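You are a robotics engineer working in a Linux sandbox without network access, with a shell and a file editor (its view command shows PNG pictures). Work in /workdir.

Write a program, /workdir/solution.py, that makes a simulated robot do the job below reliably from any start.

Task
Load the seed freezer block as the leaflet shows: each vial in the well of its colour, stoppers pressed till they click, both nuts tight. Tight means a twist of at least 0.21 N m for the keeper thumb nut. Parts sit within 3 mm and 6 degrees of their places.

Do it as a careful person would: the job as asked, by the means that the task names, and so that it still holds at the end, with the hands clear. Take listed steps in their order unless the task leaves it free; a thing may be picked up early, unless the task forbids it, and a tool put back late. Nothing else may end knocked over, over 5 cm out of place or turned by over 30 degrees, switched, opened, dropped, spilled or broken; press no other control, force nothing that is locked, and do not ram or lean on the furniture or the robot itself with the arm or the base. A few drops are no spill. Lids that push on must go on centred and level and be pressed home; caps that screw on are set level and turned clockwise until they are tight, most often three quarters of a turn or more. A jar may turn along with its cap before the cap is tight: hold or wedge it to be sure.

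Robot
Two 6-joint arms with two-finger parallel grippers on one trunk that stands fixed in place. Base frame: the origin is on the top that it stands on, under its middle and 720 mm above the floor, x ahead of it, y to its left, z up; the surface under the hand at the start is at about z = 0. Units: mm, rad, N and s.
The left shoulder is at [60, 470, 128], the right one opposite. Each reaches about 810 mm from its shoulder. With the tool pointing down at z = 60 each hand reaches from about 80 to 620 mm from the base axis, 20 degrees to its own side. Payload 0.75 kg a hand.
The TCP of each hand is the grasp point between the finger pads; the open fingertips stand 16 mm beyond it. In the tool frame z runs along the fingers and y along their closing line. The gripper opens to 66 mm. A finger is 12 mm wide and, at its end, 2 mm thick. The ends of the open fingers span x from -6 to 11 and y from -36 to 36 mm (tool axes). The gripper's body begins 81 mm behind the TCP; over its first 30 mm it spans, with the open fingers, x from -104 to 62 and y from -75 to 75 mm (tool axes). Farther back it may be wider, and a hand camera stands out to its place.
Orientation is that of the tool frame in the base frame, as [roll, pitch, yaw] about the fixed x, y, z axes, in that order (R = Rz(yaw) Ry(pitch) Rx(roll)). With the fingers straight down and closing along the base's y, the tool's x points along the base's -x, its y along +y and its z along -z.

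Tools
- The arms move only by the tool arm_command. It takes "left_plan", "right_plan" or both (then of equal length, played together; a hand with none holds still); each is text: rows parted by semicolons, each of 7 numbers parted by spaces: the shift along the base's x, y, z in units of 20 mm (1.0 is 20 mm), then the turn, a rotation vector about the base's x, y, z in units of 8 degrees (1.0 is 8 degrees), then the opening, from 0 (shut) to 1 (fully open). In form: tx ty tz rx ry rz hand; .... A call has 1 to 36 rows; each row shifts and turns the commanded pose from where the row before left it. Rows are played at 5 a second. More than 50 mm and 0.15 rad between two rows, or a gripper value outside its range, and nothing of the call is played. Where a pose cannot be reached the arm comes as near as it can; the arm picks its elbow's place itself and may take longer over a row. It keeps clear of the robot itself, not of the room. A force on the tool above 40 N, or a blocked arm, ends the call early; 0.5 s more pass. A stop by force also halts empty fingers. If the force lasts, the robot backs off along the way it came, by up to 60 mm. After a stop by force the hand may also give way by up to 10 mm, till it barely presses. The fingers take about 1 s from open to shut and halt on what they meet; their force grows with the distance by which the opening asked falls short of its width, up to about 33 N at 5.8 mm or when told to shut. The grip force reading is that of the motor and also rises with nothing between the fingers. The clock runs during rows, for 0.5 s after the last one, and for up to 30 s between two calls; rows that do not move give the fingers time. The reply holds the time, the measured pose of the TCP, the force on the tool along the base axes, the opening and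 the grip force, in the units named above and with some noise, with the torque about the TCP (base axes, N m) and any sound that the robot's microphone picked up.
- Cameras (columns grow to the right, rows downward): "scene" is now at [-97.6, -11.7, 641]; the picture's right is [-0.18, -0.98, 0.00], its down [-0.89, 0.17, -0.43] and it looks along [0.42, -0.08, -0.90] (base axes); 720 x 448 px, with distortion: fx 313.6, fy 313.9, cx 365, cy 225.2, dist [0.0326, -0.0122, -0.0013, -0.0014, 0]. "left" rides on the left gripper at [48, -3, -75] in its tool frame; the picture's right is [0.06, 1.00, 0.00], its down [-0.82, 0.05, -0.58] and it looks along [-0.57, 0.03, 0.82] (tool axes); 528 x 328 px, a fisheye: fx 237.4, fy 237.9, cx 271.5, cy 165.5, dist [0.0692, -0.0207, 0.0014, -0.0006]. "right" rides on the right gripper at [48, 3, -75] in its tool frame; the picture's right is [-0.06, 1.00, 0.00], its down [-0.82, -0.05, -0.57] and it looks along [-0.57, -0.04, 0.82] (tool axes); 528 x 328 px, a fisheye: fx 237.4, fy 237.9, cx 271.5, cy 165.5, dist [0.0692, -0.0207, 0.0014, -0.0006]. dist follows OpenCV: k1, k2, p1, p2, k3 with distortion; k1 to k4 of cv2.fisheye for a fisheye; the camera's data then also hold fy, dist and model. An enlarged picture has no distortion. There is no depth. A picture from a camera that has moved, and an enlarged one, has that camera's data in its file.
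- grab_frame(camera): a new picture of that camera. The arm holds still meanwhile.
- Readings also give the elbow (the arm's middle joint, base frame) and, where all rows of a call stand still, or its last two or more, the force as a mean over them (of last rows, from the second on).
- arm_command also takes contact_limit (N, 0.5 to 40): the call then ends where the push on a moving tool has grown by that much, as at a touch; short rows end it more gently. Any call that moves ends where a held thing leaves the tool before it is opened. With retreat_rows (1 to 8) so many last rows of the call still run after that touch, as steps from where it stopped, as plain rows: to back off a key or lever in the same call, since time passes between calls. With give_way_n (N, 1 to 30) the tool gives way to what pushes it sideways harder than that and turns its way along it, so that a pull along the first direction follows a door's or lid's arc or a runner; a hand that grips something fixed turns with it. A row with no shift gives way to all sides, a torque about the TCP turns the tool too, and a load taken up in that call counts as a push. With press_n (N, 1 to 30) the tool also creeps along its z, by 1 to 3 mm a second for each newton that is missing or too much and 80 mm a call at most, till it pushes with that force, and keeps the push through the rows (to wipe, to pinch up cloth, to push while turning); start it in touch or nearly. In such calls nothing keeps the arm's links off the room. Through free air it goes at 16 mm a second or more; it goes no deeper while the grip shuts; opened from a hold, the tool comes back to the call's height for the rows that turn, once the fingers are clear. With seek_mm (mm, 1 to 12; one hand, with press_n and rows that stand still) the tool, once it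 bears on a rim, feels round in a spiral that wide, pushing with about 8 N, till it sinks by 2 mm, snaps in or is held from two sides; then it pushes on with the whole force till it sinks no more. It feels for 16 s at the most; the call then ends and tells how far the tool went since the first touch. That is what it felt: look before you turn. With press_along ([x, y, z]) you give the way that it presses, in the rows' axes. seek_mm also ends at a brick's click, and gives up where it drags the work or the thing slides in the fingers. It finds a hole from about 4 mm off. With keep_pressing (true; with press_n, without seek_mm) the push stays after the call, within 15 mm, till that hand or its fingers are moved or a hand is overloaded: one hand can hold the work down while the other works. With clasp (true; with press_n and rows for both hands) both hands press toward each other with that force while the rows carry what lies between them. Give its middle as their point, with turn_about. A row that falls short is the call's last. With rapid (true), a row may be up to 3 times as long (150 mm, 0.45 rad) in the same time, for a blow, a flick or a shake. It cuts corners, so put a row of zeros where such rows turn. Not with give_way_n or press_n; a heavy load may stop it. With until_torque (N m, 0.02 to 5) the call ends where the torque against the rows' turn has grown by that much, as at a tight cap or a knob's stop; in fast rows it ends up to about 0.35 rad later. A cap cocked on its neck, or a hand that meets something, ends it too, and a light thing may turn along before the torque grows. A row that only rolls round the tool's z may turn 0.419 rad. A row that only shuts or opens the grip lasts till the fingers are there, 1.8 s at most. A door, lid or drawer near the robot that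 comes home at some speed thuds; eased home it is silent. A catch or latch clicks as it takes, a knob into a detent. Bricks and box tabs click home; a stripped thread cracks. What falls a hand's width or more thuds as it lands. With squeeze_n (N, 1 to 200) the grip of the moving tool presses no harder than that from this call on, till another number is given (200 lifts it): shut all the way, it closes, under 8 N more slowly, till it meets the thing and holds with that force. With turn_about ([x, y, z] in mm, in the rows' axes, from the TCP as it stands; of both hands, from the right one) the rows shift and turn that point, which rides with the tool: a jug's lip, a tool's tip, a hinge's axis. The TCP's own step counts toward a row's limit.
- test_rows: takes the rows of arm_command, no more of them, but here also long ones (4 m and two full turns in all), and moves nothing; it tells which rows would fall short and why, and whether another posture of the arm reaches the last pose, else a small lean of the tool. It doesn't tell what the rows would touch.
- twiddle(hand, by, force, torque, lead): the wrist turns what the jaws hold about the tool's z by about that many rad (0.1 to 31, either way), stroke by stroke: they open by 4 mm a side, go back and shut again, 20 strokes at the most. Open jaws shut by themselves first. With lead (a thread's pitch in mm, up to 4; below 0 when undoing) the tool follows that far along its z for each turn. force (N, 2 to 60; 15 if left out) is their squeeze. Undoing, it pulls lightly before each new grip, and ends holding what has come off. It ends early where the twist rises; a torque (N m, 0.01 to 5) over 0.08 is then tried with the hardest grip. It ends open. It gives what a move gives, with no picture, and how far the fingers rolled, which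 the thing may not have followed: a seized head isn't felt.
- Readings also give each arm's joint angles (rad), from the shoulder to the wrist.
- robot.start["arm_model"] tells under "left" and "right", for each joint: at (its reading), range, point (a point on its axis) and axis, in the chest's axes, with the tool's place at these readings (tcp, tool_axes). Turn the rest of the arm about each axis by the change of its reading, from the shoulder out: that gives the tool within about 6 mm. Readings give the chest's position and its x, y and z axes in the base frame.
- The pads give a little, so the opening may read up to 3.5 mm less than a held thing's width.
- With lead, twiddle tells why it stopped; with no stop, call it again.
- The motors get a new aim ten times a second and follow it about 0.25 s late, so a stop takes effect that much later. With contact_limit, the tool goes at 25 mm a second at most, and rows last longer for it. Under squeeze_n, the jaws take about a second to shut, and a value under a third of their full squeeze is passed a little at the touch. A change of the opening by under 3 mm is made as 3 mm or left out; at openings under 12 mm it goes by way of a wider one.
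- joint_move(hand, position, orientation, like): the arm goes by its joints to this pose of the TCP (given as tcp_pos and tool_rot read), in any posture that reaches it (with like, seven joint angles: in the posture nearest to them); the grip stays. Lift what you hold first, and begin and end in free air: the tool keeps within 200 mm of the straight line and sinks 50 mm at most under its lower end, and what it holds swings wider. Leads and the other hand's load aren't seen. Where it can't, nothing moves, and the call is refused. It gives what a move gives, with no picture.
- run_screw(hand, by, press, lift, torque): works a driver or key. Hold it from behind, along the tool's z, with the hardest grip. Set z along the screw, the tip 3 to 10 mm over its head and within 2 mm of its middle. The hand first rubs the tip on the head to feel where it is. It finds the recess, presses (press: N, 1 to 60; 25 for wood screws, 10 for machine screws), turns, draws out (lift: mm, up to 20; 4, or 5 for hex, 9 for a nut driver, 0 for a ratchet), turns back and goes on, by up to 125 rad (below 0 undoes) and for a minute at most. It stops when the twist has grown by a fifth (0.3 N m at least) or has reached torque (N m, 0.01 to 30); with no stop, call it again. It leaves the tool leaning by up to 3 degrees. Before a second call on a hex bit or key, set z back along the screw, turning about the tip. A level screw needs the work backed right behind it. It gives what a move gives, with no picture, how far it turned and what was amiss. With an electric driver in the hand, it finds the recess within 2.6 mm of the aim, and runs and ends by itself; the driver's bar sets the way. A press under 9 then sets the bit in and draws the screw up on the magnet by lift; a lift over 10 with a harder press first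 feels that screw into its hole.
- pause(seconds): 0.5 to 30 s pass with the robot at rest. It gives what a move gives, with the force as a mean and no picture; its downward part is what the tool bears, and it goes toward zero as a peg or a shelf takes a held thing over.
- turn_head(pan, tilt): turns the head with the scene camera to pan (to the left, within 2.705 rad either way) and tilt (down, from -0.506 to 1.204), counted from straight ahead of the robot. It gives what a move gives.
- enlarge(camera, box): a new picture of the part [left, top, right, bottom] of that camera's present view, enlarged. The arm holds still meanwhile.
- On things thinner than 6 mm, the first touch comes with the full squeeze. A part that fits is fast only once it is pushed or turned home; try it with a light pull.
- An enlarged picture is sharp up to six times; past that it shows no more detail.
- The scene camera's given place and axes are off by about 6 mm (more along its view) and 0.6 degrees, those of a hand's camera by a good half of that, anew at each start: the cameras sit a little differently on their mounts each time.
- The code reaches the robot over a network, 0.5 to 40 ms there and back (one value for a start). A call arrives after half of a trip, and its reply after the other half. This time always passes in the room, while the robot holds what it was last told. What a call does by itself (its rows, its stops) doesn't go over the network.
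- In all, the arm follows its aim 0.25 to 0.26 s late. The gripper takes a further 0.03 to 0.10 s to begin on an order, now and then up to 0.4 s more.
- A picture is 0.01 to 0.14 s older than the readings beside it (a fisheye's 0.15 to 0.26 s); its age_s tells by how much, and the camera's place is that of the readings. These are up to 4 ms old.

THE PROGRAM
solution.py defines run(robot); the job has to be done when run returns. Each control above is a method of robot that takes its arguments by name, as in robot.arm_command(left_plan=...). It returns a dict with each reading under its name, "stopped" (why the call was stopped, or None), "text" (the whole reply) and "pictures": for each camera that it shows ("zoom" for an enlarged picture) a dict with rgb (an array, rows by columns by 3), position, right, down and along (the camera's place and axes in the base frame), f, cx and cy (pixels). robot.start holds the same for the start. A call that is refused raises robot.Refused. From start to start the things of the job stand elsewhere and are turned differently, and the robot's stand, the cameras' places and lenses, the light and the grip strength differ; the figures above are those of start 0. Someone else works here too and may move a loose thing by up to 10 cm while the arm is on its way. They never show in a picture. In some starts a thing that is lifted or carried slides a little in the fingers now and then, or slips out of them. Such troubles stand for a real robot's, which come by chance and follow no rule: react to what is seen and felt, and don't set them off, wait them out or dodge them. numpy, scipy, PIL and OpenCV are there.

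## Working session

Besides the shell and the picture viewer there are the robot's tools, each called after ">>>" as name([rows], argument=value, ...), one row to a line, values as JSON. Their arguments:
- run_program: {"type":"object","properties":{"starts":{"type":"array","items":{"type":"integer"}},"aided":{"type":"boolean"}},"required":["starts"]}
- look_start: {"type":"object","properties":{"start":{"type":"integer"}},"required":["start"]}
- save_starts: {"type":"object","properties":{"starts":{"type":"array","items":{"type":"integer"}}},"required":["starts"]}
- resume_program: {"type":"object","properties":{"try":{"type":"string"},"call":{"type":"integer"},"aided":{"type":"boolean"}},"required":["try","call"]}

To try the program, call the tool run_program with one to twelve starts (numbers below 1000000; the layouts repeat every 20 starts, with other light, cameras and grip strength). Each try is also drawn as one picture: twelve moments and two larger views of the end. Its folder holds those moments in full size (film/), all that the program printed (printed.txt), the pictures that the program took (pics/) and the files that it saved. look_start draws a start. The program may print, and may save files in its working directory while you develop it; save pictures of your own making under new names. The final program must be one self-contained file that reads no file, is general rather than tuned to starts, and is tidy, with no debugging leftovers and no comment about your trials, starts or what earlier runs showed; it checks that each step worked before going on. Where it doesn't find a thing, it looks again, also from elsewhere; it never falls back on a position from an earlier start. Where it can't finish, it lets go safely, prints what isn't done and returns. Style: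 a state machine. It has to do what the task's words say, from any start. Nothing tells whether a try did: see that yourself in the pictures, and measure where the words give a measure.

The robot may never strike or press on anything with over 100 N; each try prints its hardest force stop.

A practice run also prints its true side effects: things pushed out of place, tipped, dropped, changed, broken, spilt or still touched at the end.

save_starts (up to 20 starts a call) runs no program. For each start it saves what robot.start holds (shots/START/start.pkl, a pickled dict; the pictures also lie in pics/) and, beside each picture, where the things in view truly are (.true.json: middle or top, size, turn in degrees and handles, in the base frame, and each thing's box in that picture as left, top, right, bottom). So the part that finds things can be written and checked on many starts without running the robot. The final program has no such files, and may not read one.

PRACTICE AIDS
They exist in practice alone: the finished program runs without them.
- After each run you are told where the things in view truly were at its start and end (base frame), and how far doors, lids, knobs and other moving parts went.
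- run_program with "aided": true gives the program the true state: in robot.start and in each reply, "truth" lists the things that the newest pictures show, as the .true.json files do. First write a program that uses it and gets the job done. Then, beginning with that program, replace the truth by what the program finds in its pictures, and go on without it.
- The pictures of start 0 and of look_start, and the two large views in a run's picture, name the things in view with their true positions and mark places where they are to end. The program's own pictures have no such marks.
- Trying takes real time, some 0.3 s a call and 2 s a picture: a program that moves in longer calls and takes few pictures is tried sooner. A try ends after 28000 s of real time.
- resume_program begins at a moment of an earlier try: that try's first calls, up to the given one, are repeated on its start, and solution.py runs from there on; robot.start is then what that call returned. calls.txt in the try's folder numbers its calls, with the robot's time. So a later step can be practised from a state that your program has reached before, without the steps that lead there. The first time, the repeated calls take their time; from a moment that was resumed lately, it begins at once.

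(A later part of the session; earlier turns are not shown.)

```bash
cd /workdir && cat src/80_job.py
```

```text
# ---------------------------------------------------------------- the job

# Where to try next, around the aim, when a part doesn't go in.
PECKS = np.array([(0, 0), (0, 0), (1, 0), (-1, 0), (0, 1), (0, -1), (1.4, 1.4), (-1.4, -1.4), (-1.4, 1.4), (1.4, -1.4)])
PRESS_FORCES = (6, 10, 14, 18, 21, 24)
NUT_PITCH = 1.0
NUT_TWIST = 0.43        # as the wrist's motor reads it; twice what is asked
MOST_TROUBLES = 10      # in one step


class Job:
    """The state machine. Each state is a method that returns the name of the next."""

    def __init__(self, robot):
        self.robot = robot
        self.hands = [Hand(robot, side) for side in ("left", "right")]
        self.world = World(self.hands)
        for hand in self.hands:
            hand.world = self.world
        self.calibration = Calibration(self.hands)
        self.random = np.random.default_rng(0)
        self.picture = None     # the first survey
        self.calibrated = False
        self.steps = list(STEPS)
        self.plan = None
        self.goal = None        # the tool pose that is being made for
        self.begin_step()

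    def begin_step(self):
        self.troubles = 0
        self.at_seat = False    # whether the part may have been left on its seat
        self.presses = 0
        self.turned = 0.0
        self.firm = False       # whether the stopper has clicked, or the nut is tight
        self.world.bad_poses = []

    def run(self):
        state = "get_ready"
        while state:
            try:
                state = getattr(self, state)()
            except (Trouble, self.robot.Refused) as trouble:
                self.troubles += 1
                print(f"While fitting {self.step.words}: {trouble}")
                state = "recover" if self.troubles < MOST_TROUBLES else "give_up"

    @property
    def step(self):
        return self.steps[0]

    @property
    def hand(self):
        return self.plan.hand

    @property
    def seat(self):
        return self.world.block @ self.step.seat

    def park(self, but=None):
        for hand in self.hands:
            if hand is not but:
                hand.park()

    # getting to know the table

    def scene_view(self, picture):
        return View(picture, camera_pose(picture) @ small_pose(self.calibration.scene_error))

    def find_rings(self, view):
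        where = Scan(view, self.world).block()
        fit = where is not None and locate(view, rings_outline, where, 8, [10, 10, 10, 0.03, 0.03, 0.05])
        return fit if fit and fit.share > 0.4 else None

    def map_table(self, view):
        scan = Scan(view, self.world)
        self.world.table = scan.table()
        found = {"rack": scan.rack(), "leaflet": scan.leaflet()}
        self.world.places.update({name: where for name, where in found.items() if where is not None})
        self.world.loose = []
        self.world.update(scan)

    def get_ready(self):
        self.park()
        for pan in (0.0, 0.4, -0.4):
            self.picture = survey_picture(self.robot, pan)
            view = self.scene_view(self.picture)
            fit = self.find_rings(view)
            if fit:
                self.calibration.new_block_place(fit.pose)
                self.calibration.add("scene", camera_pose(self.picture), view, fit)
                self.calibration.solve()
                self.world.places["block"] = self.calibration.block
                self.map_table(self.scene_view(self.picture))
                return "calibrate"
        raise Trouble("the block isn't to be seen")

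    def calibrate(self):
        for hand in self.hands:
            sightings = self.calibration.sightings[hand]
            for tool in calibration_poses(hand, self.world, 8, self.random) if len(sightings) < 6 else ():
                hand.travel(tool)
                view, fit = hand.sight_block(rings_outline, 40 if len(sightings) < 3 else 15, [10, 10, 10, 0.07, 0.07, 0.07])
                if fit.share > 0.7 and fit.count > 120:
                    self.calibration.add(hand, hand.motors(), view, fit)
                    self.calibration.solve()
                    self.world.places["block"] = self.calibration.block
            hand.park()
            if len(sightings) < 6:
                raise Trouble(f"the {hand.side} hand's camera hasn't seen the block well enough")
        self.map_table(self.scene_view(self.picture))
        self.calibrated = True
        return "choose"

    def survey(self, pan):
        """Looks at the whole table again."""
        self.park()
        view = self.scene_view(survey_picture(self.robot, pan))
        fit = self.find_rings(view)
        if fit and (apart(fit.pose, self.world.block) > 4 or abs(yaw_of(inverse(fit.pose) @ self.world.block)) > 0.03):
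            self.world.places["block"] = flat_pose(*fit.pose[:2, 3], yaw_of(fit.pose))
        self.world.update(Scan(view, self.world))

    def search(self):
        """Looks for a missing part with the scene camera, also turned aside, and then with the hands' cameras."""
        for pan in (0.0, 0.4, -0.4):
            self.survey(pan)
            if self.candidates():
                return "choose"
        for hand in self.hands:
            for reach, heading in lattice([230, 400, 520], [-0.2, 0.3, 0.75, 1.15]):
                heading *= -np.sign(hand.kin.shoulder[1])
                place = hand.kin.shoulder * [1, 1, 0] + about(2, heading) @ [reach, 0, 0]
                tool = pose(place + 170 * UP, tool_rotation(heading, reach / 1500))
                if clearance(hand, tool, FULL_OPENING, self.world.solids()) > 10:
                    hand.travel(tool)
                    hand.scan(place, 150)
                    if self.candidates():
                        return "choose"
            hand.park()
        self.troubles += MOST_TROUBLES / 2
        raise Trouble(f"no {self.step.name} is to be seen")

    # taking a part

    def candidates(self):
        return self.world.nearest(self.step.name, self.seat[:3, 3])

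    def choose(self):
        if not self.candidates():
            return "search"
        plans = (plan_step(self.hands, part, self.seat, self.world) for part in self.candidates()[:2])
        plan = plan_clearing(self.hands, self.steps, self.world) or min(plans, key=lambda plan: plan.cost)
        if plan.cost > TOO_COSTLY:
            raise Trouble(f"neither hand can move the {self.step.name}")
        self.plan = plan
        self.park(but=self.hand)
        return "sight_studs" if self.step.kind == "plate" and plan.spot is None else "approach"

    def hover_over_seat(self, rise):
        hand = self.hand
        tool = hand.cheapest(*ways_to_put(hand, self.plan.part, self.seat, self.plan.grip, self.world))
        hand.lift()
        hand.travel(raised(hand, tool, max(CARRY_HEIGHT - self.step.height, rise)))
        hand.go_above(tool, rise)

    def sight_studs(self):
        """The plate will hide the block, so the hand looks at that first, from where it will hold the plate."""
        self.hover_over_seat(30)
        self.hand.find_block()
        return "approach"

    def approach(self):
        hand, part = self.hand, self.plan.part
        self.goal, expected = hand.cheapest(*ways_to_take(hand, part, self.plan.grip, self.world)), part.pose
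        hand.lift()
        hand.opening = FULL_OPENING
        hand.travel(raised(hand, self.goal, CARRY_HEIGHT - part.pose[2, 3] / 2))
        hand.scan(part.middle, 160 if part.kind == "plate" else 110)
        if part not in self.world.loose or apart(part.pose, expected) > 10:
            self.troubles += 0.5
            return "choose" if self.troubles < MOST_TROUBLES else "give_up"
        goal = hand.cheapest(*ways_to_take(hand, part, self.plan.grip, self.world))
        if np.linalg.norm(pose_vector(inverse(goal) @ self.goal)[3:]) > 0.2:
            hand.travel(raised(hand, goal, CARRY_HEIGHT - part.pose[2, 3] / 2))
        self.goal = goal
        return "grasp"

    def follow_part(self, reach):
        """Looks at the part to be gripped and aims anew. Returns how far it was off."""
        part = self.plan.part
        where = self.hand.find(part, reach)
        if where is None:
            self.world.loose = [other for other in self.world.loose if other is not part]
            self.goal = None
            raise Trouble(f"the {part.name} isn't where it was")
        off, self.goal, part.pose = apart(where, part.pose), where @ inverse(levelled(part.pose)) @ self.goal, where
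        return off

    def close_in(self):
        """From just above the part, brings the fingers round it by sight and shuts them."""
        hand, part = self.hand, self.plan.part
        if not any(self.follow_part(12) < 3 for _ in range(4)):
            raise Trouble(f"the {part.name} is moving")
        hand.go_above(self.goal, 2)
        for _ in range(3):
            hand.settle(self.goal, 1.0, 1.2)
            if self.follow_part(5) < 1.2:
                break
        if np.linalg.norm((hand.tool() - self.goal)[:3, 3]) > 5:
            raise Trouble(f"the fingers don't get round the {part.name}")
        hand.shut_on(part)

    def grasp(self):
        hand, part = self.hand, self.plan.part
        hand.opening = GRIPS[part.kind].opening
        hand.go_above(self.goal, clear_of(part.kind))
        self.close_in()
        self.world.loose.remove(part)
        self.goal = None
        hand.lift()
        hand.sight_load()
        return "carry"

    # putting it in its place

    def carry(self):
        spot = self.plan.spot
        self.goal = self.hand.bring_over(self.seat if spot is None else spot)
        return "insert" if spot is None else "set_down"

    def set_down(self):
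        self.hand.set_down(self.plan.spot)
        return "choose"

    def gone_in(self):
        """Whether the held part is below its entry; of the plate, both ends."""
        ends = [(*stud, 0) for stud in STUDS] if self.step.kind == "plate" else [(0, 0, 0)]
        return carry(inverse(self.hand.block) @ self.hand.load(), ends)[:, 2].max() < self.step.entry - 2.7

    def insert(self):
        hand, step = self.hand, self.step
        depth = step.entry - step.height
        hand.sounds, self.at_seat, self.turned = "", True, 0.0
        for peck in PECKS * (1 if step.kind in ("nut", "plate") else 1.8):
            hand.go_above(hand.aim_at(self.seat), depth + (24 if step.kind == "nut" else 13))
            if step.kind != "plate":
                hand.find_block()
            hand.sight_load()
            seat = hand.block @ step.seat @ flat_pose(*peck)
            hand.settle(hand.aim_at(shifted(seat, (depth + 3.5) * UP)), 0.55, 1.5, hand.held[:3, 3])
            for deep, force in ((min(depth, 7), 0.5), (min(depth + 1.5, 9), 2.5)):
                hand.go(line(hand.tool(), hand.aim_at(shifted(seat, (depth - deep) * UP)), 2.5), push=-force * UP)
                if self.gone_in():
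                    hand.bear_down(hand.block @ step.seat)
                    return self.fastening() if hand.holds_well() else "release"
        raise Trouble(f"the {step.name} doesn't go in")

    def fastening(self):
        return {"stopper": "press", "nut": "turn_nut"}.get(self.step.kind, "release")

    def press(self):
        hand, aim = self.hand, self.hand.tool()
        for force in PRESS_FORCES:
            if "snap" in hand.sounds or hand.press(shifted(aim, (hand.tool() - aim)[2, 3] * UP), force):
                break
        hand.follow([hand.tool()], push=0 * UP)
        self.presses += 1
        self.firm = "snap" in hand.sounds
        return "release"

    def stroke(self, angles):
        """Poses that turn the held nut clockwise by some angles, as far as the arm can follow."""
        hand = self.hand
        nut = pose(hand.load()[:3, 3])
        screw = pose(np.outer(angles, -UP) * NUT_PITCH / (2 * np.pi), about(2, -angles))
        tools = nut @ screw @ inverse(nut) @ hand.tool()
        room = clearance(hand, shifted(tools, 5 * UP), GRIPS["nut"].width, self.world.solids())
        return tools[:np.cumprod((strain(hand, tools) < 6) & (room > 0)).sum()]

    def turn_nut(self):
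        hand, tools = self.hand, self.stroke(-CLOCKWISE[1:])
        stopped = len(tools) and hand.follow(tools, push=-UP, until_torque=0.15)
        self.turned += 0.5 + len(tools) * -CLOCKWISE[1]
        if stopped and hand.load()[2, 3] < NUT_SEATED + 2:
            return "tighten"
        if self.turned > 70:
            self.turned = 40
            self.troubles += 2
            raise Trouble("the nut doesn't run down")
        return "regrip"

    def tighten(self):
        hand, twists = self.hand, [0.0]
        for tool in self.stroke(np.arange(1, 20) * 0.04):
            hand.follow([tool], push=0 * UP)
            twists.append(hand.motor_torques()[5] / -tool[2, 2])
            if np.mean(twists[-2:]) > NUT_TWIST:
                self.firm = True
                return "release"
        return "regrip"

    def regrip(self):
        """Takes a new hold of a stopper or a nut that is on its seat."""
        hand, part = self.hand, self.plan.part
        if hand.part:
            hand.let_go()
            hand.go_above(hand.tool(), clear_of(part.kind))
        if part.kind == "nut":
            self.plan.hand, self.goal = plan_stroke(self.hands, part, self.world)
        else:
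            self.goal = hand.cheapest(*ways_to_take(hand, part, self.plan.grip, self.world))
        self.park(but=self.hand)
        self.hand.opening = GRIPS[part.kind].opening
        self.hand.travel(raised(self.hand, self.goal, clear_of(part.kind)))
        self.close_in()
        return self.fastening()

    def release(self):
        self.hand.let_go()
        self.hand.go_above(self.hand.tool(), clear_of(self.step.kind))
        return "check"

    def check(self):
        """Looks at the seat: the part is home, or needs more work there, or has to be taken again."""
        step, part = self.step, self.plan.part
        home = part.pose = self.world.block @ step.home
        part.pose = self.hand.find(part, 5, np.arange(0, step.entry - home[2, 3] + 1, 5))
        if part.pose is None:
            self.at_seat, part.pose = False, home
            raise Trouble(f"the {part.name} isn't on its seat")
        if apart(part.pose, home) > 3 or part.pose[2, 3] > step.height + 3.5:
            self.at_seat = False
            self.world.loose.append(part)
            raise Trouble(f"the {part.name} sits badly")
        if step.kind in ("stopper", "nut") and not self.firm:
            if self.presses >= 3:
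                self.presses = 0
                self.troubles += MOST_TROUBLES / 2
                raise Trouble("the stopper doesn't click")
            return "regrip"
        self.world.seated.append(Part(step.kind, step.home, step.colour))
        self.steps.pop(0)
        self.begin_step()
        return "choose" if self.steps else "finish"

    # troubles and ends

    def recover(self):
        """Gets clear, and takes up the step again from what is then seen."""
        if self.goal is not None:
            self.world.bad_poses.append(self.goal)
        self.goal = None
        for hand in self.hands:
            fastened = self.turned or self.firm
            if hand.opening == 0 and (fastened or not hand.part or not hand.grips(hand.part.kind)):
                hand.let_go()
            hand.lift()
        if not self.calibrated:
            return "get_ready"
        if self.plan and self.hand.part:
            self.at_seat = False
            self.survey(0.0)
            if self.troubles < 2 and self.hand.part.kind != "plate":
                return "carry"
            self.hand.put_aside()
        elif self.at_seat:
            self.hover_over_seat(clear_of(self.step.kind) + 12)
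            return "check"
        else:
            self.survey(0.0)
        return "choose"

    def give_up(self):
        for hand in self.hands:
            with suppress(Trouble, self.robot.Refused):
                if hand.part and hand.grips(hand.part.kind) and not (self.turned or self.firm):
                    hand.put_aside()
            with suppress(Trouble, self.robot.Refused):
                hand.let_go()
                hand.park()
        print("Not done:", ", ".join(step.words for step in self.steps))

    def finish(self):
        with suppress(Trouble, self.robot.Refused):
            self.park()
        print("The block is loaded.")


def run(robot):
    Job(robot).run()
```

```bash
cd /workdir && cat src/30_edges.py src/40_arm.py src/45_calib.py
```

```text
# ---------------------------------------------------------------- fitting outlines to pictures
#
# An outline is an array of edge points, one a row: place (3), direction along the edge (3)
# and the colour step to expect across it (3, all zero where any step will do). The step is
# counted from the right of the edge's direction to its left, as the camera sees it.

def edges(points, tangents, step=(0, 0, 0)):
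    points = np.asarray(points, float)
    return np.hstack([points, np.broadcast_to(tangents, points.shape), np.broadcast_to(step, points.shape)])


def circle_points(radius, z, count=48, centre=(0, 0)):
    angles = np.linspace(0, 2 * np.pi, count, endpoint=False)
    return np.column_stack([centre[0] + radius * np.cos(angles), centre[1] + radius * np.sin(angles),
                            np.full(count, float(z))])


def circle_edges(radius, z, count=48, centre=(0, 0), step=(0, 0, 0)):
    """A level circle; the step leads from its outside to its inside."""
    return edges(circle_points(radius, z, count, centre), np.cross(UP, circle_points(1, 0, count)), step)


def straight_edges(start, end, count, step=(0, 0, 0)):
    start, end = np.asarray(start, float), np.asarray(end, float)
    return edges(start + np.linspace(0.06, 0.94, count)[:, None] * (end - start), unit(end - start), step)


def near_arc(radius, z, eye, step=(0, 0, 0), count=64):
    """The part of a cylinder's girth that faces the eye."""
    arc = circle_edges(radius, z, count, step=step)
    return arc[arc[:, :2] @ eye[:2] > radius * (radius + 0.12 * np.linalg.norm(eye[:2]))]


def far_arc(radius, z, eye, count):
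    arc = circle_edges(radius, z, count)
    return arc[arc[:, :2] @ eye[:2] < radius ** 2]


def flanks(radius, low, high, eye, count, step=(0, 0, 0)):
    """The two sides of a cylinder as the eye sees them; the step leads into the cylinder."""
    spread = np.arccos(min(1.0, radius / (np.linalg.norm(eye[:2]) + 1e-9)))
    bearing = np.arctan2(eye[1], eye[0])
    right, left = (radius * np.array([np.cos(bearing + s), np.sin(bearing + s)]) for s in (spread, -spread))
    return np.vstack([straight_edges([*right, low], [*right, high], count, step),
                      straight_edges([*left, high], [*left, low], count, step)])


def colour_step(name):
    """The direction in which the colour changes from something grey to a printed colour."""
    if name not in TINTS:
        return np.zeros(3)
    colour = np.exp([TINTS[name][0], 0, TINTS[name][1]])
    return unit(colour - colour.mean())


def rings_outline(eye):
    return np.vstack([circle_edges(RING_RADIUS, BLOCK_TOP, 48, centre, colour_step(name)) for name, centre in WELLS.items()])


def block_outline(eye):
    parts = [rings_outline(eye), box_outline(BLOCK_HALF, 0, BLOCK_TOP, eye, 4.0)]
    for stud in STUDS:
        centre = np.r_[stud, 0]
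        thread = np.vstack([circle_edges(2.4, STUD_TOP, 12), flanks(3, NUT_SEATED + 1, STUD_TOP - 1, eye - centre, 6)])
        parts.append(thread + np.r_[centre, np.zeros(6)])
    return np.vstack(parts)


def vial_outline(colour, eye):
    (low, high), step = LABEL_SPAN, colour_step(colour)
    sides = int(2 + 24 * np.linalg.norm(unit(eye - 36 * UP)[:2]))
    return np.vstack([near_arc(12.1, low, eye, step), near_arc(12.1, high, eye, -step),
                      flanks(12.1, low, high, eye, sides, step), far_arc(12.1, high, eye, count=32),
                      far_arc(12, VIAL_HEIGHT, eye, count=48)])


def cartridge_outline(eye):
    top = HEIGHTS["cartridge"]
    return np.vstack([near_arc(12, 0.5, eye), circle_edges(12, top - 1, 48), flanks(12, 2, top - 2, eye, 28)])


def stopper_outline(eye):
    (plug, _, _), (radius, low, high) = SHAPES["stopper"]
    bevel, tip = circle_edges(radius, high - 1, 64), near_arc(plug, 2, eye)
    bevel = bevel[(unit(eye - bevel[:, :3]) * (bevel[:, :3] * [1, 1, 0] / radius + UP)).sum(1) > 0.12]
    past_cap = tip[:, :3] + (low - 2) / (eye[2] - 2) * (eye - tip[:, :3])
    return np.vstack([circle_edges(radius - 1, high, 64), bevel, near_arc(radius, low, eye, count=96),
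                      tip[np.linalg.norm(past_cap[:, :2], axis=1) > radius + 0.5], flanks(radius, low, high - 1, eye, 5)])


def nut_outline(eye):
    radius, low, high = SHAPES["nut"][1]
    return np.vstack([circle_edges(radius - 0.2, high, 72), near_arc(radius, low, eye, count=72),
                      circle_edges(3.5, high, 28, step=-unit(np.ones(3))), flanks(radius, low, high, eye, 5)])


def box_corners(half, z):
    return np.array([[half[0], half[1], z], [-half[0], half[1], z], [-half[0], -half[1], z], [half[0], -half[1], z]])


def box_hull(half, low, high):
    return np.vstack([box_corners(half, low), box_corners(half, high)])


def box_outline(half, low, high, eye, spacing, step=(0, 0, 0)):
    """The silhouette's level edges of a box seen from above; the step leads into the box."""
    top, parts = box_corners(half, high), []
    for start, end in zip(top, np.roll(top, -1, 0)):
        faces_eye = np.cross(end - start, UP) @ (eye - start) > 0
        drop = (high - low) * faces_eye * UP
        parts.append(straight_edges(start - drop, end - drop, int(np.linalg.norm(end - start) / spacing) + 2, step))
    return np.vstack(parts)


def plate_outline(eye):
    darker = -unit(np.ones(3))
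    handle = box_outline(HANDLE_HALF, PLATE_THICKNESS, HEIGHTS["plate"], eye, 2.0, darker)
    holes = [circle_edges(3.75, PLATE_THICKNESS, 16, centre) for centre in STUDS]
    return np.vstack([box_outline(PLATE_HALF, PLATE_THICKNESS, PLATE_THICKNESS, eye, 4.0), handle, *holes])


def rack_outline(eye):
    return box_outline(RACK_HALF, 0, RACK_TOP, eye, 4.0, unit(np.array([1, 0.4, 0])))


def leaflet_outline(eye):
    left, right = np.outer((1, -1), (0, LEAFLET_HALF[0], 0))
    slope, paper = about(1, LEAFLET_LEAN) @ (60 * UP), unit(np.array([1, 0.7, 0.7]))
    return np.vstack([straight_edges(left, right, 80, paper), straight_edges(right, right + slope, 16, paper),
                      straight_edges(left + slope, left, 16, paper)])


OUTLINES = {"rings": rings_outline, "block": block_outline, "rack": rack_outline, "leaflet": leaflet_outline, "plate": plate_outline,
            "cartridge": cartridge_outline, "stopper": stopper_outline, "nut": nut_outline,
            **{f"{colour} vial": partial(vial_outline, colour) for colour in COLOURS}}


@dataclass
class Fit:
    """The pose of a body as a picture shows it."""
    pose: np.ndarray
    information: np.ndarray     # of a small pose in the body's axes, from the picture alone
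    share: float                # of the edge points in sight, those that were found
    count: int


def outline_in_view(view, outline, where):
    """An outline's points at a pose: the rows, their pixels and the normals (to the left) there."""
    rows = outline(carry(inverse(where), view.eye))
    pixels = view.pixels(carry(where, rows[:, :3]))
    along = unit(view.pixels(carry(where, rows[:, :3] + 0.1 * rows[:, 3:6])) - pixels)
    return rows, pixels, np.column_stack([along[:, 1], -along[:, 0]])


def step_strength(before, after, expected):
    """How strongly the colour changes, against the brightness, and in the expected way if given."""
    change = (after - before) / (0.5 * (before + after).mean(-1, keepdims=True) + 25)
    signed = (change * expected).sum(-1)
    return np.where(np.abs(expected).sum(-1) > 0, 1.3 * signed, np.linalg.norm(change, axis=-1))


def search_outline(view, outline, where, shifts, blur):
    """The best of some shifts (base axes) of a body, by the edges under its outline."""
    rows, pixels, normals = outline_in_view(view, outline, where)
    keep = slice(None, None, max(1, len(rows) // 120))
    rows, normals, points = rows[keep], normals[keep], carry(where, rows[keep, :3])
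    pixels = view.pixels(points + shifts[:, None])
    image = cv2.GaussianBlur(view.rgb, (0, 0), max(0.5, 0.6 * blur))
    gap = max(1.5, blur) * normals
    strength = step_strength(sample(image, pixels - gap), sample(image, pixels + gap), rows[:, 6:])
    shown = view.shows(points) & view.inside(pixels)
    scores = (np.clip(strength, -0.05, 0.3) * shown).sum(1) / (shown.sum(1) + 0.15 * len(rows))
    return shifted(where, shifts[scores.argmax()])


def find_edges(view, pixels, normals, expected, reach):
    """For each edge point, how far along its normal the picture has an edge, and how clear it is."""
    offsets = np.arange(-np.ceil(reach) - 2, np.ceil(reach) + 2.1, 0.5)
    spots = pixels[:, None] + offsets[:, None] * normals[:, None]
    along = 1.2 * normals[:, None, ::-1] * [1, -1]
    profile = sum(sample(view.rgb, spots + k * along) for k in (-1, 0, 1)) / 3
    level = profile.mean(-1, keepdims=True).mean(1, keepdims=True) + 25
    change = (profile[:, 4:] - profile[:, :-4]) / level
    strength = np.where(np.abs(expected).sum(-1)[:, None] > 0, 1.3 * (change * expected[:, None]).sum(-1),
                        np.linalg.norm(change, axis=-1))
    offsets = offsets[2:-2]
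    peak = (strength[:, 1:-1] >= strength[:, :-2]) & (strength[:, 1:-1] > strength[:, 2:])
    merit = np.sqrt(np.maximum(strength[:, 1:-1], 0)) * peak * np.exp(-0.5 * (offsets[1:-1] / reach) ** 2)
    best, every = merit.argmax(1) + 1, np.arange(len(pixels))
    left, top, right = (strength[every, best + k] for k in (-1, 0, 1))
    finer = np.clip(0.5 * (left - right) / np.minimum(left - 2 * top + right, -1e-6), -0.5, 0.5)
    return offsets[best] + 0.5 * finer, top * peak[every, best - 1]


def fit_outline(view, outline, where, spread, reach, faintest=0.035):
    """Refines a body's pose. The spread is its uncertainty beforehand (shift and turn, body axes)."""
    prior, first = np.diag(1 / np.asarray(spread, float) ** 2), where
    fit = Fit(where, np.zeros((6, 6)), 0.0, 0)
    for span in np.maximum(reach * np.array([1, 0.7, 0.45, 0.3, 0.2, 0, 0]), 1.5):
        rows, pixels, normals = outline_in_view(view, outline, where)
        shown = view.shows(carry(where, rows[:, :3]))
        if shown.sum() < 12:
            return Fit(where, np.zeros((6, 6)), 0.0, 0)
        rows, pixels, normals = rows[shown], pixels[shown], normals[shown]
        offsets, strength = find_edges(view, pixels, normals, rows[:, 6:], span)
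        nudges = small_pose(np.diag([0.1, 0.1, 0.1, 1e-3, 1e-3, 1e-3]))
        moved = view.pixels(carry(where @ nudges, rows[:, :3])) - pixels
        slopes = (moved * normals).sum(-1).T / [0.1, 0.1, 0.1, 1e-3, 1e-3, 1e-3]
        noise = max(0.5, 0.3 * span)
        away, change = pose_vector(inverse(first) @ where), np.zeros(6)
        for _ in range(5):
            misses = offsets - slopes @ change
            weights = (strength > faintest) / (1 + (misses / noise) ** 2) / (2.5 * noise) ** 2
            information = slopes.T @ (weights[:, None] * slopes)
            change = np.linalg.solve(information + prior, slopes.T @ (weights * offsets) - prior @ away)
        where = where @ small_pose(change)
        scale = view.f / np.linalg.norm(where[:3, 3] - view.eye)
        found = (strength > faintest) & (np.abs(misses) < max(1.0, 0.35 * scale))
        fit = Fit(where, information, found.mean(), int(found.sum()))
    return fit


def shift_grid(reach, step, axes):
    """A round grid of shifts in the plane of two directions."""
    ticks = np.arange(-np.floor(reach / step), np.floor(reach / step) + 1) * step
    grid = np.stack(np.meshgrid(ticks, ticks), -1).reshape(-1, 2)
    return grid[np.linalg.norm(grid, axis=1) <= reach] @ np.asarray(axes, float)


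def locate(view, outline, where, reach, spread, axes=np.eye(3)[:2]):
    """Finds a body up to reach from where it is expected, and fits it there."""
    scale = view.f / np.linalg.norm(where[:3, 3] - view.eye)
    step = max(0.7, reach / 14)
    where = search_outline(view, outline, where, shift_grid(reach, step, axes), 0.8 * step * scale)
    return fit_outline(view, outline, where, spread, max(3.0, 1.6 * step * scale))


def best_fit(view, outline, where, reach, spread, axes=np.eye(3)[:2], variants=(pose(),)):
    """Fits a body where it is expected, unless a search around there, or around variants of that pose, does better."""
    fits = [fit_outline(view, outline, where, spread, 6)]
    fits += [locate(view, outline, where @ variant, reach, spread, axes) for variant in variants]
    best = np.argmax([fit.count * (1.0 if number else 1.08) for number, fit in enumerate(fits)])
    return fit_outline(view, outline, fits[best].pose, spread, 4)


# ---------------------------------------------------------------- the arms

FULL_OPENING = 66.0
# Cuts through a finger, in the tool's axes: z, least x, greatest x, thickness.
FINGER_SECTIONS = np.array([(16.0, -4.0, 9.0, 2.5), (-42.0, -18.0, 22.0, 27.0), (-70.0, -18.0, 22.0, 27.0)])

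# The joints are springs with dry friction, which grows with the weight that they bear.
STIFFNESS = np.array([150.0, 140.0, 215.0, 40.0, 90.0, 18.0])    # N m / rad
FRICTION = np.array([0.38, 1.2, 1.3, 0.085, 0.33, 0.04])          # N m
FRICTION_SHARE = np.array([0.0, 0.15, 0.0, 0.0, 0.0, 0.0])
UNDERRATED = np.array([0.0, 0.08, 0.0, 0.0, 0.0, 0.0])           # of the weight, what shows in the readings
SAG = np.array([0.0, 0.0028, 0.0016, 0.0, 0.0, 0.0])             # rad / N m of weight


def finger_hulls(width):
    """The corners of the two fingers, in the tool's axes."""
    return [np.array([(x, side * (width / 2 + y), z) for z, back, front, thick in FINGER_SECTIONS
                      for x in (back, front) for y in (0, thick)]) for side in (-1, 1)]


class Arm:
    """Moves one arm by its true tool pose, which is the reading corrected by the calibration."""

    # Calibration: joint offsets (6), give of the joints under their load (6), camera mount (6).
    USUAL = np.r_[np.zeros(9), 0.004, 0.0055, np.zeros(7)]
    SPREAD = np.array([0.012, 0.012, 0.015, 0.035, 0.035, 0.035,
                       1e-5, 0.001, 0.002, 0.004, 0.004, 1e-5,
                       2.5, 2.5, 2.5, 0.006, 0.006, 0.006])

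    def __init__(self, robot, side):
        self.robot, self.side, self.reply = robot, side, robot.start
        self.kin = Kinematics(robot.start["arm_model"][side], robot.start["chest position"])
        self.lens = robot.start["pictures"][side]
        self.mount = inverse(self.reading()) @ camera_pose(self.lens)
        self.errors = self.USUAL.copy()
        self.opening = min(self.read("grip_width"), FULL_OPENING)
        self.sounds = ""
        self.feel_aim()

    # readings

    def read(self, name):
        return self.reply[f"{self.side}_{name}"]

    def reading(self):
        return pose(self.read("tcp_pos"), Rotation.from_euler("xyz", self.read("tool_rot")).as_matrix())

    def motors(self):
        return self.kin.joints(self.reading())

    def motor_torques(self):
        """What the motors give beyond holding the arm's weight."""
        q = self.motors()
        wrist = self.kin.links(q)[1]
        return (UNDERRATED * self.kin.weight_torques(q) - self.kin.axes(q)[0] @ self.read("torque")
                - self.kin.torques(q, wrist, np.array(self.read("wrist_force"))))

    # calibration

    def joint_errors(self, q, errors):
        return errors[:6] + errors[6:12] * self.kin.weight_torques(q)

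    def true_tool(self, motors):
        return self.kin.tool(motors + self.joint_errors(motors, self.errors))

    def true_camera(self, motors, errors):
        return self.kin.tool(motors + self.joint_errors(motors, errors)) @ self.mount @ small_pose(errors[12:])

    def camera_mount(self):
        return self.mount @ small_pose(self.errors[12:])

    def tool(self):
        return self.true_tool(self.motors())

    def motors_for(self, tool):
        q = self.kin.joints(tool)
        return q - self.joint_errors(q - self.joint_errors(q, self.errors), self.errors)

    # pictures

    def look(self, points, solids=()):
        """An enlarged picture of some points, which the solids may hide."""
        tool = self.tool()
        camera = tool @ self.camera_mount()
        picture = self.robot.enlarge(camera=self.side, box=box_around(self.lens, carry(inverse(camera), points)))
        return HandView(picture["pictures"]["zoom"], camera, tool, self.read("grip_width"), solids)

    # motion

    def call(self, control, **arguments):
        self.reply = getattr(self.robot, control)(**arguments)
        self.sounds += str(self.reply.get("heard") or "")
        return self.reply["stopped"]

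    def friction(self, q):
        return FRICTION + FRICTION_SHARE * np.abs(self.kin.weight_torques(q))

    def command(self, q, torques):
        """The commanded joint angles with which the motors give these torques at these angles."""
        return q + torques / STIFFNESS - SAG * self.kin.weight_torques(q)

    def drag(self):
        """The part of the springs' torques that friction can bear."""
        q = self.motors()
        return np.clip((self.aim - self.command(q, 0)) * STIFFNESS, -self.friction(q), self.friction(q))

    def feel_aim(self):
        """Tells the command from the motors' torques, after the robot has set it by itself."""
        self.aim = self.command(self.motors(), self.motor_torques())

    def play(self, commands, **options):
        """Plays commanded joint angles, one set a row. Returns why it was stopped, if it was."""
        rows, last = [], self.kin.tool(self.aim)
        for tool in self.kin.tool(np.array(commands)):
            step = np.r_[tool[:3, 3] - last[:3, 3], turn_vector(tool[:3, :3] @ last[:3, :3].T)]
            parts = int(max(np.linalg.norm(step[:3]) / 49, np.linalg.norm(step[3:]) / 0.145)) + 1
            row = np.r_[step[:3] / parts / 20, np.degrees(step[3:]) / parts / 8, self.opening / FULL_OPENING]
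            rows += [" ".join(f"{v:.5f}" for v in row)] * parts
            last = tool
        for first in range(0, len(rows), 36):
            stopped = self.call("arm_command", **{f"{self.side}_plan": "; ".join(rows[first:first + 36])}, **options)
            if stopped:
                self.feel_aim()
                return stopped
        self.aim = np.array(commands[-1])
        return None

    def follow(self, tools, push=None, **options):
        """Goes through poses, leading each joint by as much as its friction holds it back.

        Without push the way is free. With it, the tool may bear on something, with these
        forces (one for all poses, or one for each).
        """
        tools, q, drag, commands = np.array(tools), self.motors(), self.drag(), []
        forces = np.broadcast_to(0.0 if push is None else push, (len(tools), 3))
        for goal, tool, force in zip(self.motors_for(tools), tools, forces):
            drag = np.clip(drag + 8 * STIFFNESS * (goal - q), -self.friction(goal), self.friction(goal))
            commands.append(self.command(goal, drag + self.kin.torques(goal, tool[:3, 3], force)))
            q = goal
        stopped = self.play(commands + commands[-1:], **options)
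        if push is None and not stopped:
            self.aim = self.command(self.motors(), self.drag())
        return stopped

    def move(self, goal, step=12.0, **options):
        return self.follow(line(self.tool(), goal, step), **options)

    def settle(self, goal, sideways=0.5, upright=1.5, point=(0, 0, 0), tries=5):
        """Brings a point of the tool to where it is at the goal."""
        for _ in range(tries):
            miss = carry(self.tool(), point) - carry(goal, point)
            if np.linalg.norm(miss[:2]) < sideways and abs(miss[2]) < upright:
                break
            self.move(goal, 8.0)

    def press(self, tool, force):
        """Bears down with a force, from a pose in touch. The joints' friction is taken to resist it."""
        q = self.motors_for(tool)
        torques = self.kin.torques(q, tool[:3, 3], -force * UP)
        return self.play([self.command(q, torques + self.friction(q) * np.tanh(torques / self.friction(q) / 2))] * 3)

    def wait(self, rows=1, **options):
        """Keeps the command, while the fingers go to their opening."""
        plan = "; ".join([f"0 0 0 0 0 0 {self.opening / FULL_OPENING:.4f}"] * rows)
        return self.call("arm_command", **{f"{self.side}_plan": plan}, **options)

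    def open_to(self, width, rows=1, **options):
        self.opening = float(np.clip(width, 0, FULL_OPENING))
        return self.wait(rows, **options)


class Calibration:
    """Fits the arms' errors, the scene camera's pose and the block's pose to all views of the rings."""

    SCENE_SPREAD = np.array([5.0, 5.0, 7.0, 0.009, 0.009, 0.009])
    SLOP = np.diag(np.array([0.35, 0.35, 0.35, 0.002, 0.002, 0.002]) ** 2)

    def __init__(self, arms):
        self.arms = list(arms)
        self.scene_error = np.zeros(6)
        self.block_places = []      # x, y and yaw; one more whenever the block turns out to have moved
        self.sightings = {source: [] for source in (*self.arms, "scene")}

    @property
    def block(self):
        return flat_pose(*self.block_places[-1])

    def new_block_place(self, where):
        self.block_places.append(np.array([where[0, 3], where[1, 3], yaw_of(where)]))

    def add(self, source, told, view, fit):
        """A sighting of the block. Told are an arm's motor angles, or the scene camera's given pose."""
        spread = np.linalg.inv(fit.information + 1e-4 * np.eye(6)) + self.SLOP
        self.sightings[source].append((told, inverse(view.camera) @ fit.pose, len(self.block_places) - 1,
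                                       np.linalg.inv(np.linalg.cholesky(spread))))

    def misses(self, source, errors, places):
        if not self.sightings[source]:
            return np.zeros((0, 6))
        told, seen, place, whiten = (np.array(column) for column in zip(*self.sightings[source]))
        cameras = told @ small_pose(errors) if source == "scene" else source.true_camera(told, errors)
        x, y, yaw = places[place].T
        blocks = pose(np.column_stack([x, y, 0 * x]), about(2, yaw))
        return (whiten @ pose_vector(inverse(blocks) @ cameras @ seen)[..., None])[..., 0]

    def solve(self):
        sources = [*self.arms, "scene"]
        values = np.concatenate([*(arm.errors for arm in self.arms), self.scene_error, *self.block_places])
        usual = np.concatenate([*(arm.USUAL for arm in self.arms), np.zeros(6), *self.block_places])
        spread = np.concatenate([*(arm.SPREAD for arm in self.arms), self.SCENE_SPREAD,
                                 np.tile([200.0, 200.0, 2.0], len(self.block_places))])

        def all_misses(v):
            *errors, places = np.split(v, [18, 36, 42])
            return np.vstack([self.misses(s, e, places.reshape(-1, 3)) for s, e in zip(sources, errors)])

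        for _ in range(3):
            misses = all_misses(values)
            weights = np.repeat(1 / np.sqrt(1 + (misses ** 2).sum(1) / 30), 6)
            slopes = np.column_stack([(all_misses(values + 1e-3 * step) - misses).ravel() / 1e-3 * weights
                                      for step in np.diag(spread)])
            values = values - spread * np.linalg.solve(
                slopes.T @ slopes + np.eye(len(values)), slopes.T @ (misses.ravel() * weights) + (values - usual) / spread)
        self.arms[0].errors, self.arms[1].errors, self.scene_error, places = np.split(values, [18, 36, 42])
        self.block_places = list(places.reshape(-1, 3))
```

```bash
cd /workdir && cat src/50_world.py src/55_scan.py
```

```text
# ---------------------------------------------------------------- what stands on the table

class Solid:
    """A box with rounded upright corners; all corner, it is a cylinder. A clear one is taken to hide nothing."""

    def __init__(self, where, half, low, high, corner=0.0, clear=False):
        self.pose = where @ pose((0, 0, (low + high) / 2))
        self.core = np.array([half[0] - corner, half[1] - corner, (high - low) / 2])
        self.corner, self.clear = corner, clear
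        extent = np.abs(self.pose[:3, :3]) @ (self.core + [corner, corner, 0])
        self.bounds = self.pose[:3, 3] - extent, self.pose[:3, 3] + extent

    def distance(self, points):
        x, y, z = np.moveaxis(np.abs((points - self.pose[:3, 3]) @ self.pose[:3, :3]) - self.core, -1, 0)
        flat = np.hypot(np.maximum(x, 0), np.maximum(y, 0)) + np.minimum(np.maximum(x, y), 0) - self.corner
        return np.hypot(np.maximum(flat, 0), np.maximum(z, 0)) + np.minimum(np.maximum(flat, z), 0)

    def hull(self):
        rim = circle_points(self.corner, 0, 12 if self.corner else 1)
        return carry(self.pose, (box_hull(self.core, -self.core[2], self.core[2])[:, None] + rim).reshape(-1, 3))


def cylinder(where, radius, low, high, clear=False):
    return Solid(where, (radius, radius), low, high, radius, clear)


def solids_of(kind, where):
    """The simple bodies that a thing is made of."""
    if kind == "block":
        studs = [cylinder(where @ flat_pose(*stud), *part) for stud in STUDS
                 for part in ((6.0, BLOCK_TOP, STUD_SHOULDER), (3.0, STUD_SHOULDER, STUD_TOP))]
        return [Solid(where, BLOCK_HALF, 0, BLOCK_TOP), *studs]
    if kind == "plate":
        return [Solid(where, PLATE_HALF, 0, PLATE_THICKNESS),
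                Solid(where, HANDLE_HALF, PLATE_THICKNESS, HEIGHTS["plate"])]
    if kind == "rack":
        return [Solid(where, RACK_HALF, 0, RACK_TOP)]
    if kind == "leaflet":
        sheet = where @ pose(rotation=about(1, LEAFLET_LEAN))
        return [Solid(sheet, (2, LEAFLET_HALF[0]), 0, 2 * LEAFLET_HALF[1]),
                Solid(where @ pose((150, 0, 0)), (150, LEAFLET_HALF[0]), 0, 5)]
    return [cylinder(where, *part) for part in SHAPES[kind]]


def robot_solids(arms):
    """The foot and the leaning pole of the scene camera, and the bases of the arms."""
    origin, pole = pose(), pose((0, 0, 150), about(1, -0.18))
    bases = [cylinder(flat_pose(*arm.kin.shoulder[:2]), *part) for arm in arms
             for part in ((107, 0, 14), (72, 0, 90), (55, 0, 160))]
    return [cylinder(origin, 55, 0, 65), Solid(origin, (38, 38), 0, 95, 6), cylinder(origin, 34, 0, 160),
            cylinder(pole, 22, 0, 420, clear=True), *bases]


def hulls_of(solids):
    return [solid.hull() for solid in solids if not solid.clear]


def distance_to(solids, points, most=20.0):
    """How far points are from the nearest solid, up to some distance."""
    flat = np.reshape(points, (-1, 3))
    x, y, z = flat.T.copy()
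    distances = np.full(len(flat), most, float)
    for solid in solids:
        low, high = solid.bounds[0] - most, solid.bounds[1] + most
        near = np.flatnonzero((z < high[2]) & (x > low[0]) & (x < high[0]) & (y > low[1]) & (y < high[1]))
        distances[near] = np.minimum(distances[near], solid.distance(flat[near]))
    return distances.reshape(np.shape(points)[:-1])


@dataclass(eq=False)
class Part:
    kind: str
    pose: np.ndarray
    colour: str = None      # of a vial's label

    @property
    def name(self):
        return f"{self.colour} {self.kind}" if self.colour else self.kind

    @property
    def middle(self):
        return carry(self.pose, HEIGHTS[self.kind] / 2 * UP)

    def solids(self):
        return solids_of(self.kind, self.pose)


class World:
    """Where everything was seen last."""

    def __init__(self, arms):
        self.robot_solids = robot_solids(arms)
        self.table = None       # a map of its top
        self.places = {}        # the poses of the block, the rack and the leaflet
        self.loose = []
        self.seated = []        # their poses are in the block's axes
        self.bad_poses = []     # of a tool, from which the present step has failed

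    @property
    def block(self):
        return self.places["block"]

    def load_solids(self):
        return [solid for part in self.seated for solid in solids_of(part.kind, self.block @ part.pose)]

    def solids(self, without=()):
        """All obstacles but for some places, given by name, and some loose parts."""
        return (self.robot_solids + self.load_solids()
                + [solid for kind, where in self.places.items() if kind not in without for solid in solids_of(kind, where)]
                + [solid for part in self.loose if part not in without for solid in part.solids()])

    def nearest(self, name, place):
        """The loose parts of a name, the nearest first."""
        return sorted((part for part in self.loose if part.name == name), key=lambda part: np.linalg.norm(part.middle - place))

    def update(self, scan):
        """Takes in what a picture shows. A known part stays unless its place is plainly empty."""
        known = [part for part in self.loose if not scan.bare(part)]
        self.loose = list(known)
        for new in scan.parts():
            old = next((part for part in known if apart(part.pose, new.pose) < 20), None)
            stock = sum(step.name == new.name for step in STEPS)
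            if old and old.name == new.name:
                old.pose = new.pose
            elif not old and sum(part.name == new.name for part in known + self.seated) < stock:
                self.loose.append(new)




# ---------------------------------------------------------------- finding things

SHADES = {name: code for code, name in enumerate(["other", "hidden", "table", "wood", "grey", "white", *TINTS])}
GRID_STEP = 3.0
GRID = np.stack(np.meshgrid(np.arange(-90, 780, GRID_STEP), np.arange(-660, 660, GRID_STEP), [0.0], indexing="ij"),
                -1)[:, :, 0]


def shade_table():
    """The shade of each colour, for chromas from -2 to 2 in steps of 0.02."""
    tones = np.stack(np.meshgrid(*[np.linspace(-2, 2, 201)] * 2, indexing="ij"), -1) - GREY
    table = np.zeros(tones.shape[:2], np.uint8)
    for name, tint in {"table": chroma(TABLE_COLOUR), "wood": WOOD, **TINTS}.items():
        size, way = np.linalg.norm(tint - GREY), unit(tint - GREY)
        along, across = tones @ way, np.abs(tones @ [-way[1], way[0]])
        table[(along > 0.55 * size) & (along < 1.55 * size) & (across < 0.07 + 0.15 * along)] = SHADES[name]
    table[np.linalg.norm(tones - [0.03, -0.02], axis=-1) < 0.15] = SHADES["grey"]
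    return table


SHADE_TABLE = shade_table()


def shades_of(view):
    """Sorts a picture's pixels by colour, with the table as the measure of the light."""
    few = view.rgb[::5, ::5]
    red, blue = np.moveaxis(chroma(few), -1, 0)
    teal = (red > -0.5) & (red < -0.12) & (np.abs(blue + 0.1) < 0.18) & (view.covered[::5, ::5] == 0)
    gains = TABLE_COLOUR / np.median(few[teal], 0) if teal.mean() > 0.02 else 1.0
    rgb = view.rgb * np.float32(gains)
    red, blue = np.moveaxis(np.clip(np.round(chroma(rgb) / 0.02) + 100, 0, 200).astype(np.uint8), -1, 0)
    shades = SHADE_TABLE[red, blue]
    shades[rgb.max(-1) < 0.3 * TABLE_COLOUR[1]] = SHADES["grey"]
    shades[(shades == SHADES["grey"]) & (rgb[..., 1] > 1.2 * TABLE_COLOUR[1])] = SHADES["white"]
    shades[view.covered > 0] = SHADES["hidden"]
    return shades


def border_probes(values, half, gap):
    """Probes that ask for a map's values just inside a rectangle's border and for none just outside."""
    spots = np.array([(x, y) for x in (-1, -0.5, 0, 0.5, 1) for y in (-1, 1)] + [(-1, 0), (1, 0)])
    outward, rest = np.trunc(spots), 1 - values
    return ([(values, spot * half - gap * way) for spot, way in zip(spots, outward)]
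            + [(rest, spot * half + gap * way) for spot, way in zip(spots, outward)])


def kind_of_cap(view, top):
    """Tells a nut from a stopper by the dark hole in its top."""
    hole, face = (view.colours(carry(top, circle_points(radius, 0, 8))).mean(-1) for radius in (1.2, 7))
    return "nut" if np.median(hole) < 0.62 * np.median(face) else "stopper"


class Scan:
    """Searches a wide picture for things: by their colours first, then by their outlines."""

    def __init__(self, view, world, centre=(0, 0), reach=2000):
        self.view, self.world = view, world
        middle = (np.asarray(centre[:2]) - GRID[0, 0, :2]) / GRID_STEP
        self.window = tuple(slice(max(0, int(m - reach / GRID_STEP)), int(m + reach / GRID_STEP) + 1) for m in middle)
        self.grid = GRID[self.window]
        self.shades = shades_of(view)
        self.toward = unit((view.eye - self.grid) * [1, 1, 0])

    def shade_at(self, points):
        return self.view.look_up(self.shades, points, SHADES["hidden"])

    def layer(self, name, z):
        """A map of where a shade is seen, if it lies at some height."""
        return (self.shade_at(self.grid + z * UP) == SHADES[name]).astype(np.float32)

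    def girdle(self, radius, angles, heights):
        """For each place on the grid, the shades on a cylinder there; the angle 0 faces the camera."""
        return np.array([self.shade_at(self.grid + radius * self.toward @ about(2, angle) + z * UP)
                         for angle in angles for z in heights])

    def peaks(self, score, least, most):
        """The places of the highest peaks of a map."""
        score = ndimage.uniform_filter(score.astype(np.float32), 3)
        places = []
        while len(places) < most and score.max() > least:
            places.append(self.grid[np.unravel_index(score.argmax(), score.shape)])
            score[np.linalg.norm(self.grid - places[-1], axis=-1) < 18] = 0
        return places

    def best_placing(self, probes, yaws):
        """The flat pose at which probes, each a map and a point of the body, have their highest mean."""
        best, pad, (rows, columns) = (-np.inf, None), 80, self.grid.shape[:2]
        maps = {id(values): np.pad(values.astype(np.float32), pad) for values, _ in probes}
        for yaw in yaws:
            total = 0
            for values, point in probes:
                row, column = pad + np.round(about(2, yaw)[:2, :2] @ point / GRID_STEP).astype(int)
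                total = total + maps[id(values)][row:row + rows, column:column + columns]
            if total.max() > best[0] * len(probes):
                place = self.grid[np.unravel_index(total.argmax(), total.shape)]
                best = total.max() / len(probes), flat_pose(*place[:2], yaw)
        return best

    def hide(self, solids):
        mask = self.view.outline(hulls_of(solids), 2)
        self.view.covered |= mask
        self.shades[mask > 0] = SHADES["hidden"]

    def hide_block(self):
        self.hide(self.world.robot_solids + self.world.load_solids() + solids_of("block", self.world.block))

    def bare(self, part):
        """Whether the table shows where a part should be."""
        points = part.middle + circle_points(5, 0.25 * HEIGHTS[part.kind], 8)
        return np.mean(self.shade_at(points) == SHADES["table"]) > 0.8

    def fit(self, name, where, reach, turning=0.001):
        return locate(self.view, OUTLINES[name], where, reach, [8, 8, 0.5, 0.002, 0.002, turning])

    def fit_long(self, name, where, degrees):
        """Fits a thing that may also be turned by so many degrees."""
        yaws = np.radians(np.arange(-degrees, degrees + 1, 3))
        return max((self.fit(name, where @ flat_pose(0, 0, yaw), 12, 0.1) for yaw in yaws), key=lambda fit: fit.count)

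    # the things that stay

    def table(self):
        """A map of the table's top, short of its edges."""
        patches, count = ndimage.label(ndimage.binary_opening(self.layer("table", 0), iterations=2))
        sizes = np.bincount(patches.ravel())[patches]
        cells = np.argwhere((patches > 0) & (sizes > 400))[:, ::-1].astype(np.int32)
        if not len(cells):
            return None
        top = cv2.fillConvexPoly(np.zeros(patches.shape, np.uint8), cv2.convexHull(cells), 1)
        return ndimage.binary_erosion(top, iterations=5)

    def block(self):
        level = self.shade_at(self.grid + BLOCK_TOP * UP)
        radii = GRID_STEP * np.hypot(*np.mgrid[-7:8, -7:8])
        ring = ((radii > 12.5) & (radii < 20.5)).astype(np.float32)
        probes = [(cv2.filter2D((level == SHADES[name]).astype(np.float32), -1, ring / ring.sum()), WELLS[name])
                  for name in TINTS]
        score, where = self.best_placing(probes, np.radians(np.arange(0, 360, 3)))
        return where if score > 0.15 else None

    def rack(self):
        score, where = self.best_placing(border_probes(ndimage.uniform_filter(self.layer("wood", RACK_TOP), 3), RACK_HALF, 5),
                                    np.radians(np.arange(0, 180, 2)))
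        return self.fit_long("rack", where, 6).pose if score > 0.7 else None

    def leaflet(self):
        self.hide_block()
        paper = ndimage.uniform_filter(self.layer("white", 0) + self.layer("grey", 0), 3)
        table, half = 1 - paper, LEAFLET_HALF[0]
        foot = np.linspace(-0.95, 0.95, 12) * half
        probes = ([(paper, (7, y)) for y in foot] + [(table, (-7, y)) for y in foot]
                  + [(values, (x, side * (half + out))) for x in (15, 30) for side in (-1, 1)
                     for values, out in ((paper, -9), (table, 15))])
        score, where = self.best_placing(probes, np.radians(np.arange(-40, 41, 1.5)))
        return self.fit_long("leaflet", where, 6).pose if score > 0.72 else None

    # the loose parts

    def floor(self, place):
        """The height at which a part stands at a place."""
        rack = self.world.places.get("rack")
        return RACK_FLOOR * bool(rack is not None and solids_of("rack", rack)[0].distance(place + 5 * UP) < 0)

    def vials(self, free):
        labels = self.girdle(12, np.linspace(-0.9, 0.9, 5), (26, 34, 42, 50))
        beside = self.girdle(24, (-1.9, -1.4, 1.4, 1.9), (30, 46))
        for colour in TINTS:
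            score = (labels == SHADES[colour]).mean(0) - (beside == SHADES[colour]).mean(0)
            for place in self.peaks(score * free, 0.35, 5):
                fit = self.fit(f"{colour} vial", pose(place + self.floor(place) * UP), 8)
                if fit.share > 0.5:
                    yield Part("vial", fit.pose, colour)
                    break

    def cartridges(self, free):
        side = np.isin(self.girdle(12, (-0.7, 0, 0.7), (6, 16, 62)), [SHADES["white"], SHADES["grey"]]).mean(0)
        top = (self.girdle(7, np.arange(6) * np.pi / 3, [HEIGHTS["cartridge"]]) == SHADES["white"]).mean(0)
        beside = (self.girdle(24, (-1.6, 1.6), (30, 50, 68)) == SHADES["white"]).mean(0)
        fits = [self.fit("cartridge", pose(place + self.floor(place) * UP), 8)
                for place in self.peaks((side * top - 0.3 * beside) * free, 0.45, 10)]
        best = max(fits, key=lambda fit: fit.count, default=None)
        if best and best.share > 0.6:
            yield Part("cartridge", best.pose)

    def plates(self, free):
        light = self.view.colours(self.grid + 19 * UP).mean(-1)
        dark = (light < 0.8 * ndimage.uniform_filter(light, 21)) * self.layer("grey", 19) * free
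        dark = ndimage.uniform_filter(dark, 3)
        rest = (1 - dark) * free
        probes = ([(dark, (x, 0)) for x in np.linspace(-28, 28, 8)]
                  + [(rest, (x, y)) for x in (-20, 0, 20) for y in (-24, 24)] + [(rest, (x, 0)) for x in (-52, 52)])
        score, where = self.best_placing(probes, np.radians(np.arange(0, 180, 6)))
        if score > 0.8:
            fit = self.fit_long("plate", where, 18)
            if fit.share > 0.5:
                yield Part("plate", fit.pose)

    def caps(self, free):
        """Stoppers and nuts."""
        angles = np.arange(8) * np.pi / 4
        top = self.girdle(8, angles, [17])
        score = (top == SHADES["grey"]).sum(0) / np.maximum((top != SHADES["hidden"]).sum(0), 5)
        score -= 0.6 * (self.girdle(24, angles, [12]) == SHADES["grey"]).mean(0)
        for place in self.peaks(score * free, 0.55, 20):
            fit = self.fit("nut", pose(place), 6)
            kind = kind_of_cap(self.view, fit.pose @ pose(HEIGHTS["nut"] * UP))
            if kind == "stopper":
                fit = self.fit(kind, pose(place), 6)
            if fit.share > 0.6 and fit.count > 40:
                yield Part(kind, fit.pose)

    def parts(self):
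        """All loose parts in sight. Each hides what lies behind it from the searches that follow."""
        fixed = self.world.solids(without=["rack", *self.world.loose])
        free = self.world.table[self.window] & (distance_to(fixed, self.grid + 3 * UP) > 8)
        self.hide_block()
        found = []
        for search in (self.vials, self.plates, self.cartridges, self.caps):
            for part in search(free):
                found.append(part)
                self.hide(part.solids())
                free = free & (distance_to(part.solids(), self.grid + 3 * UP) > 8)
        return found
```

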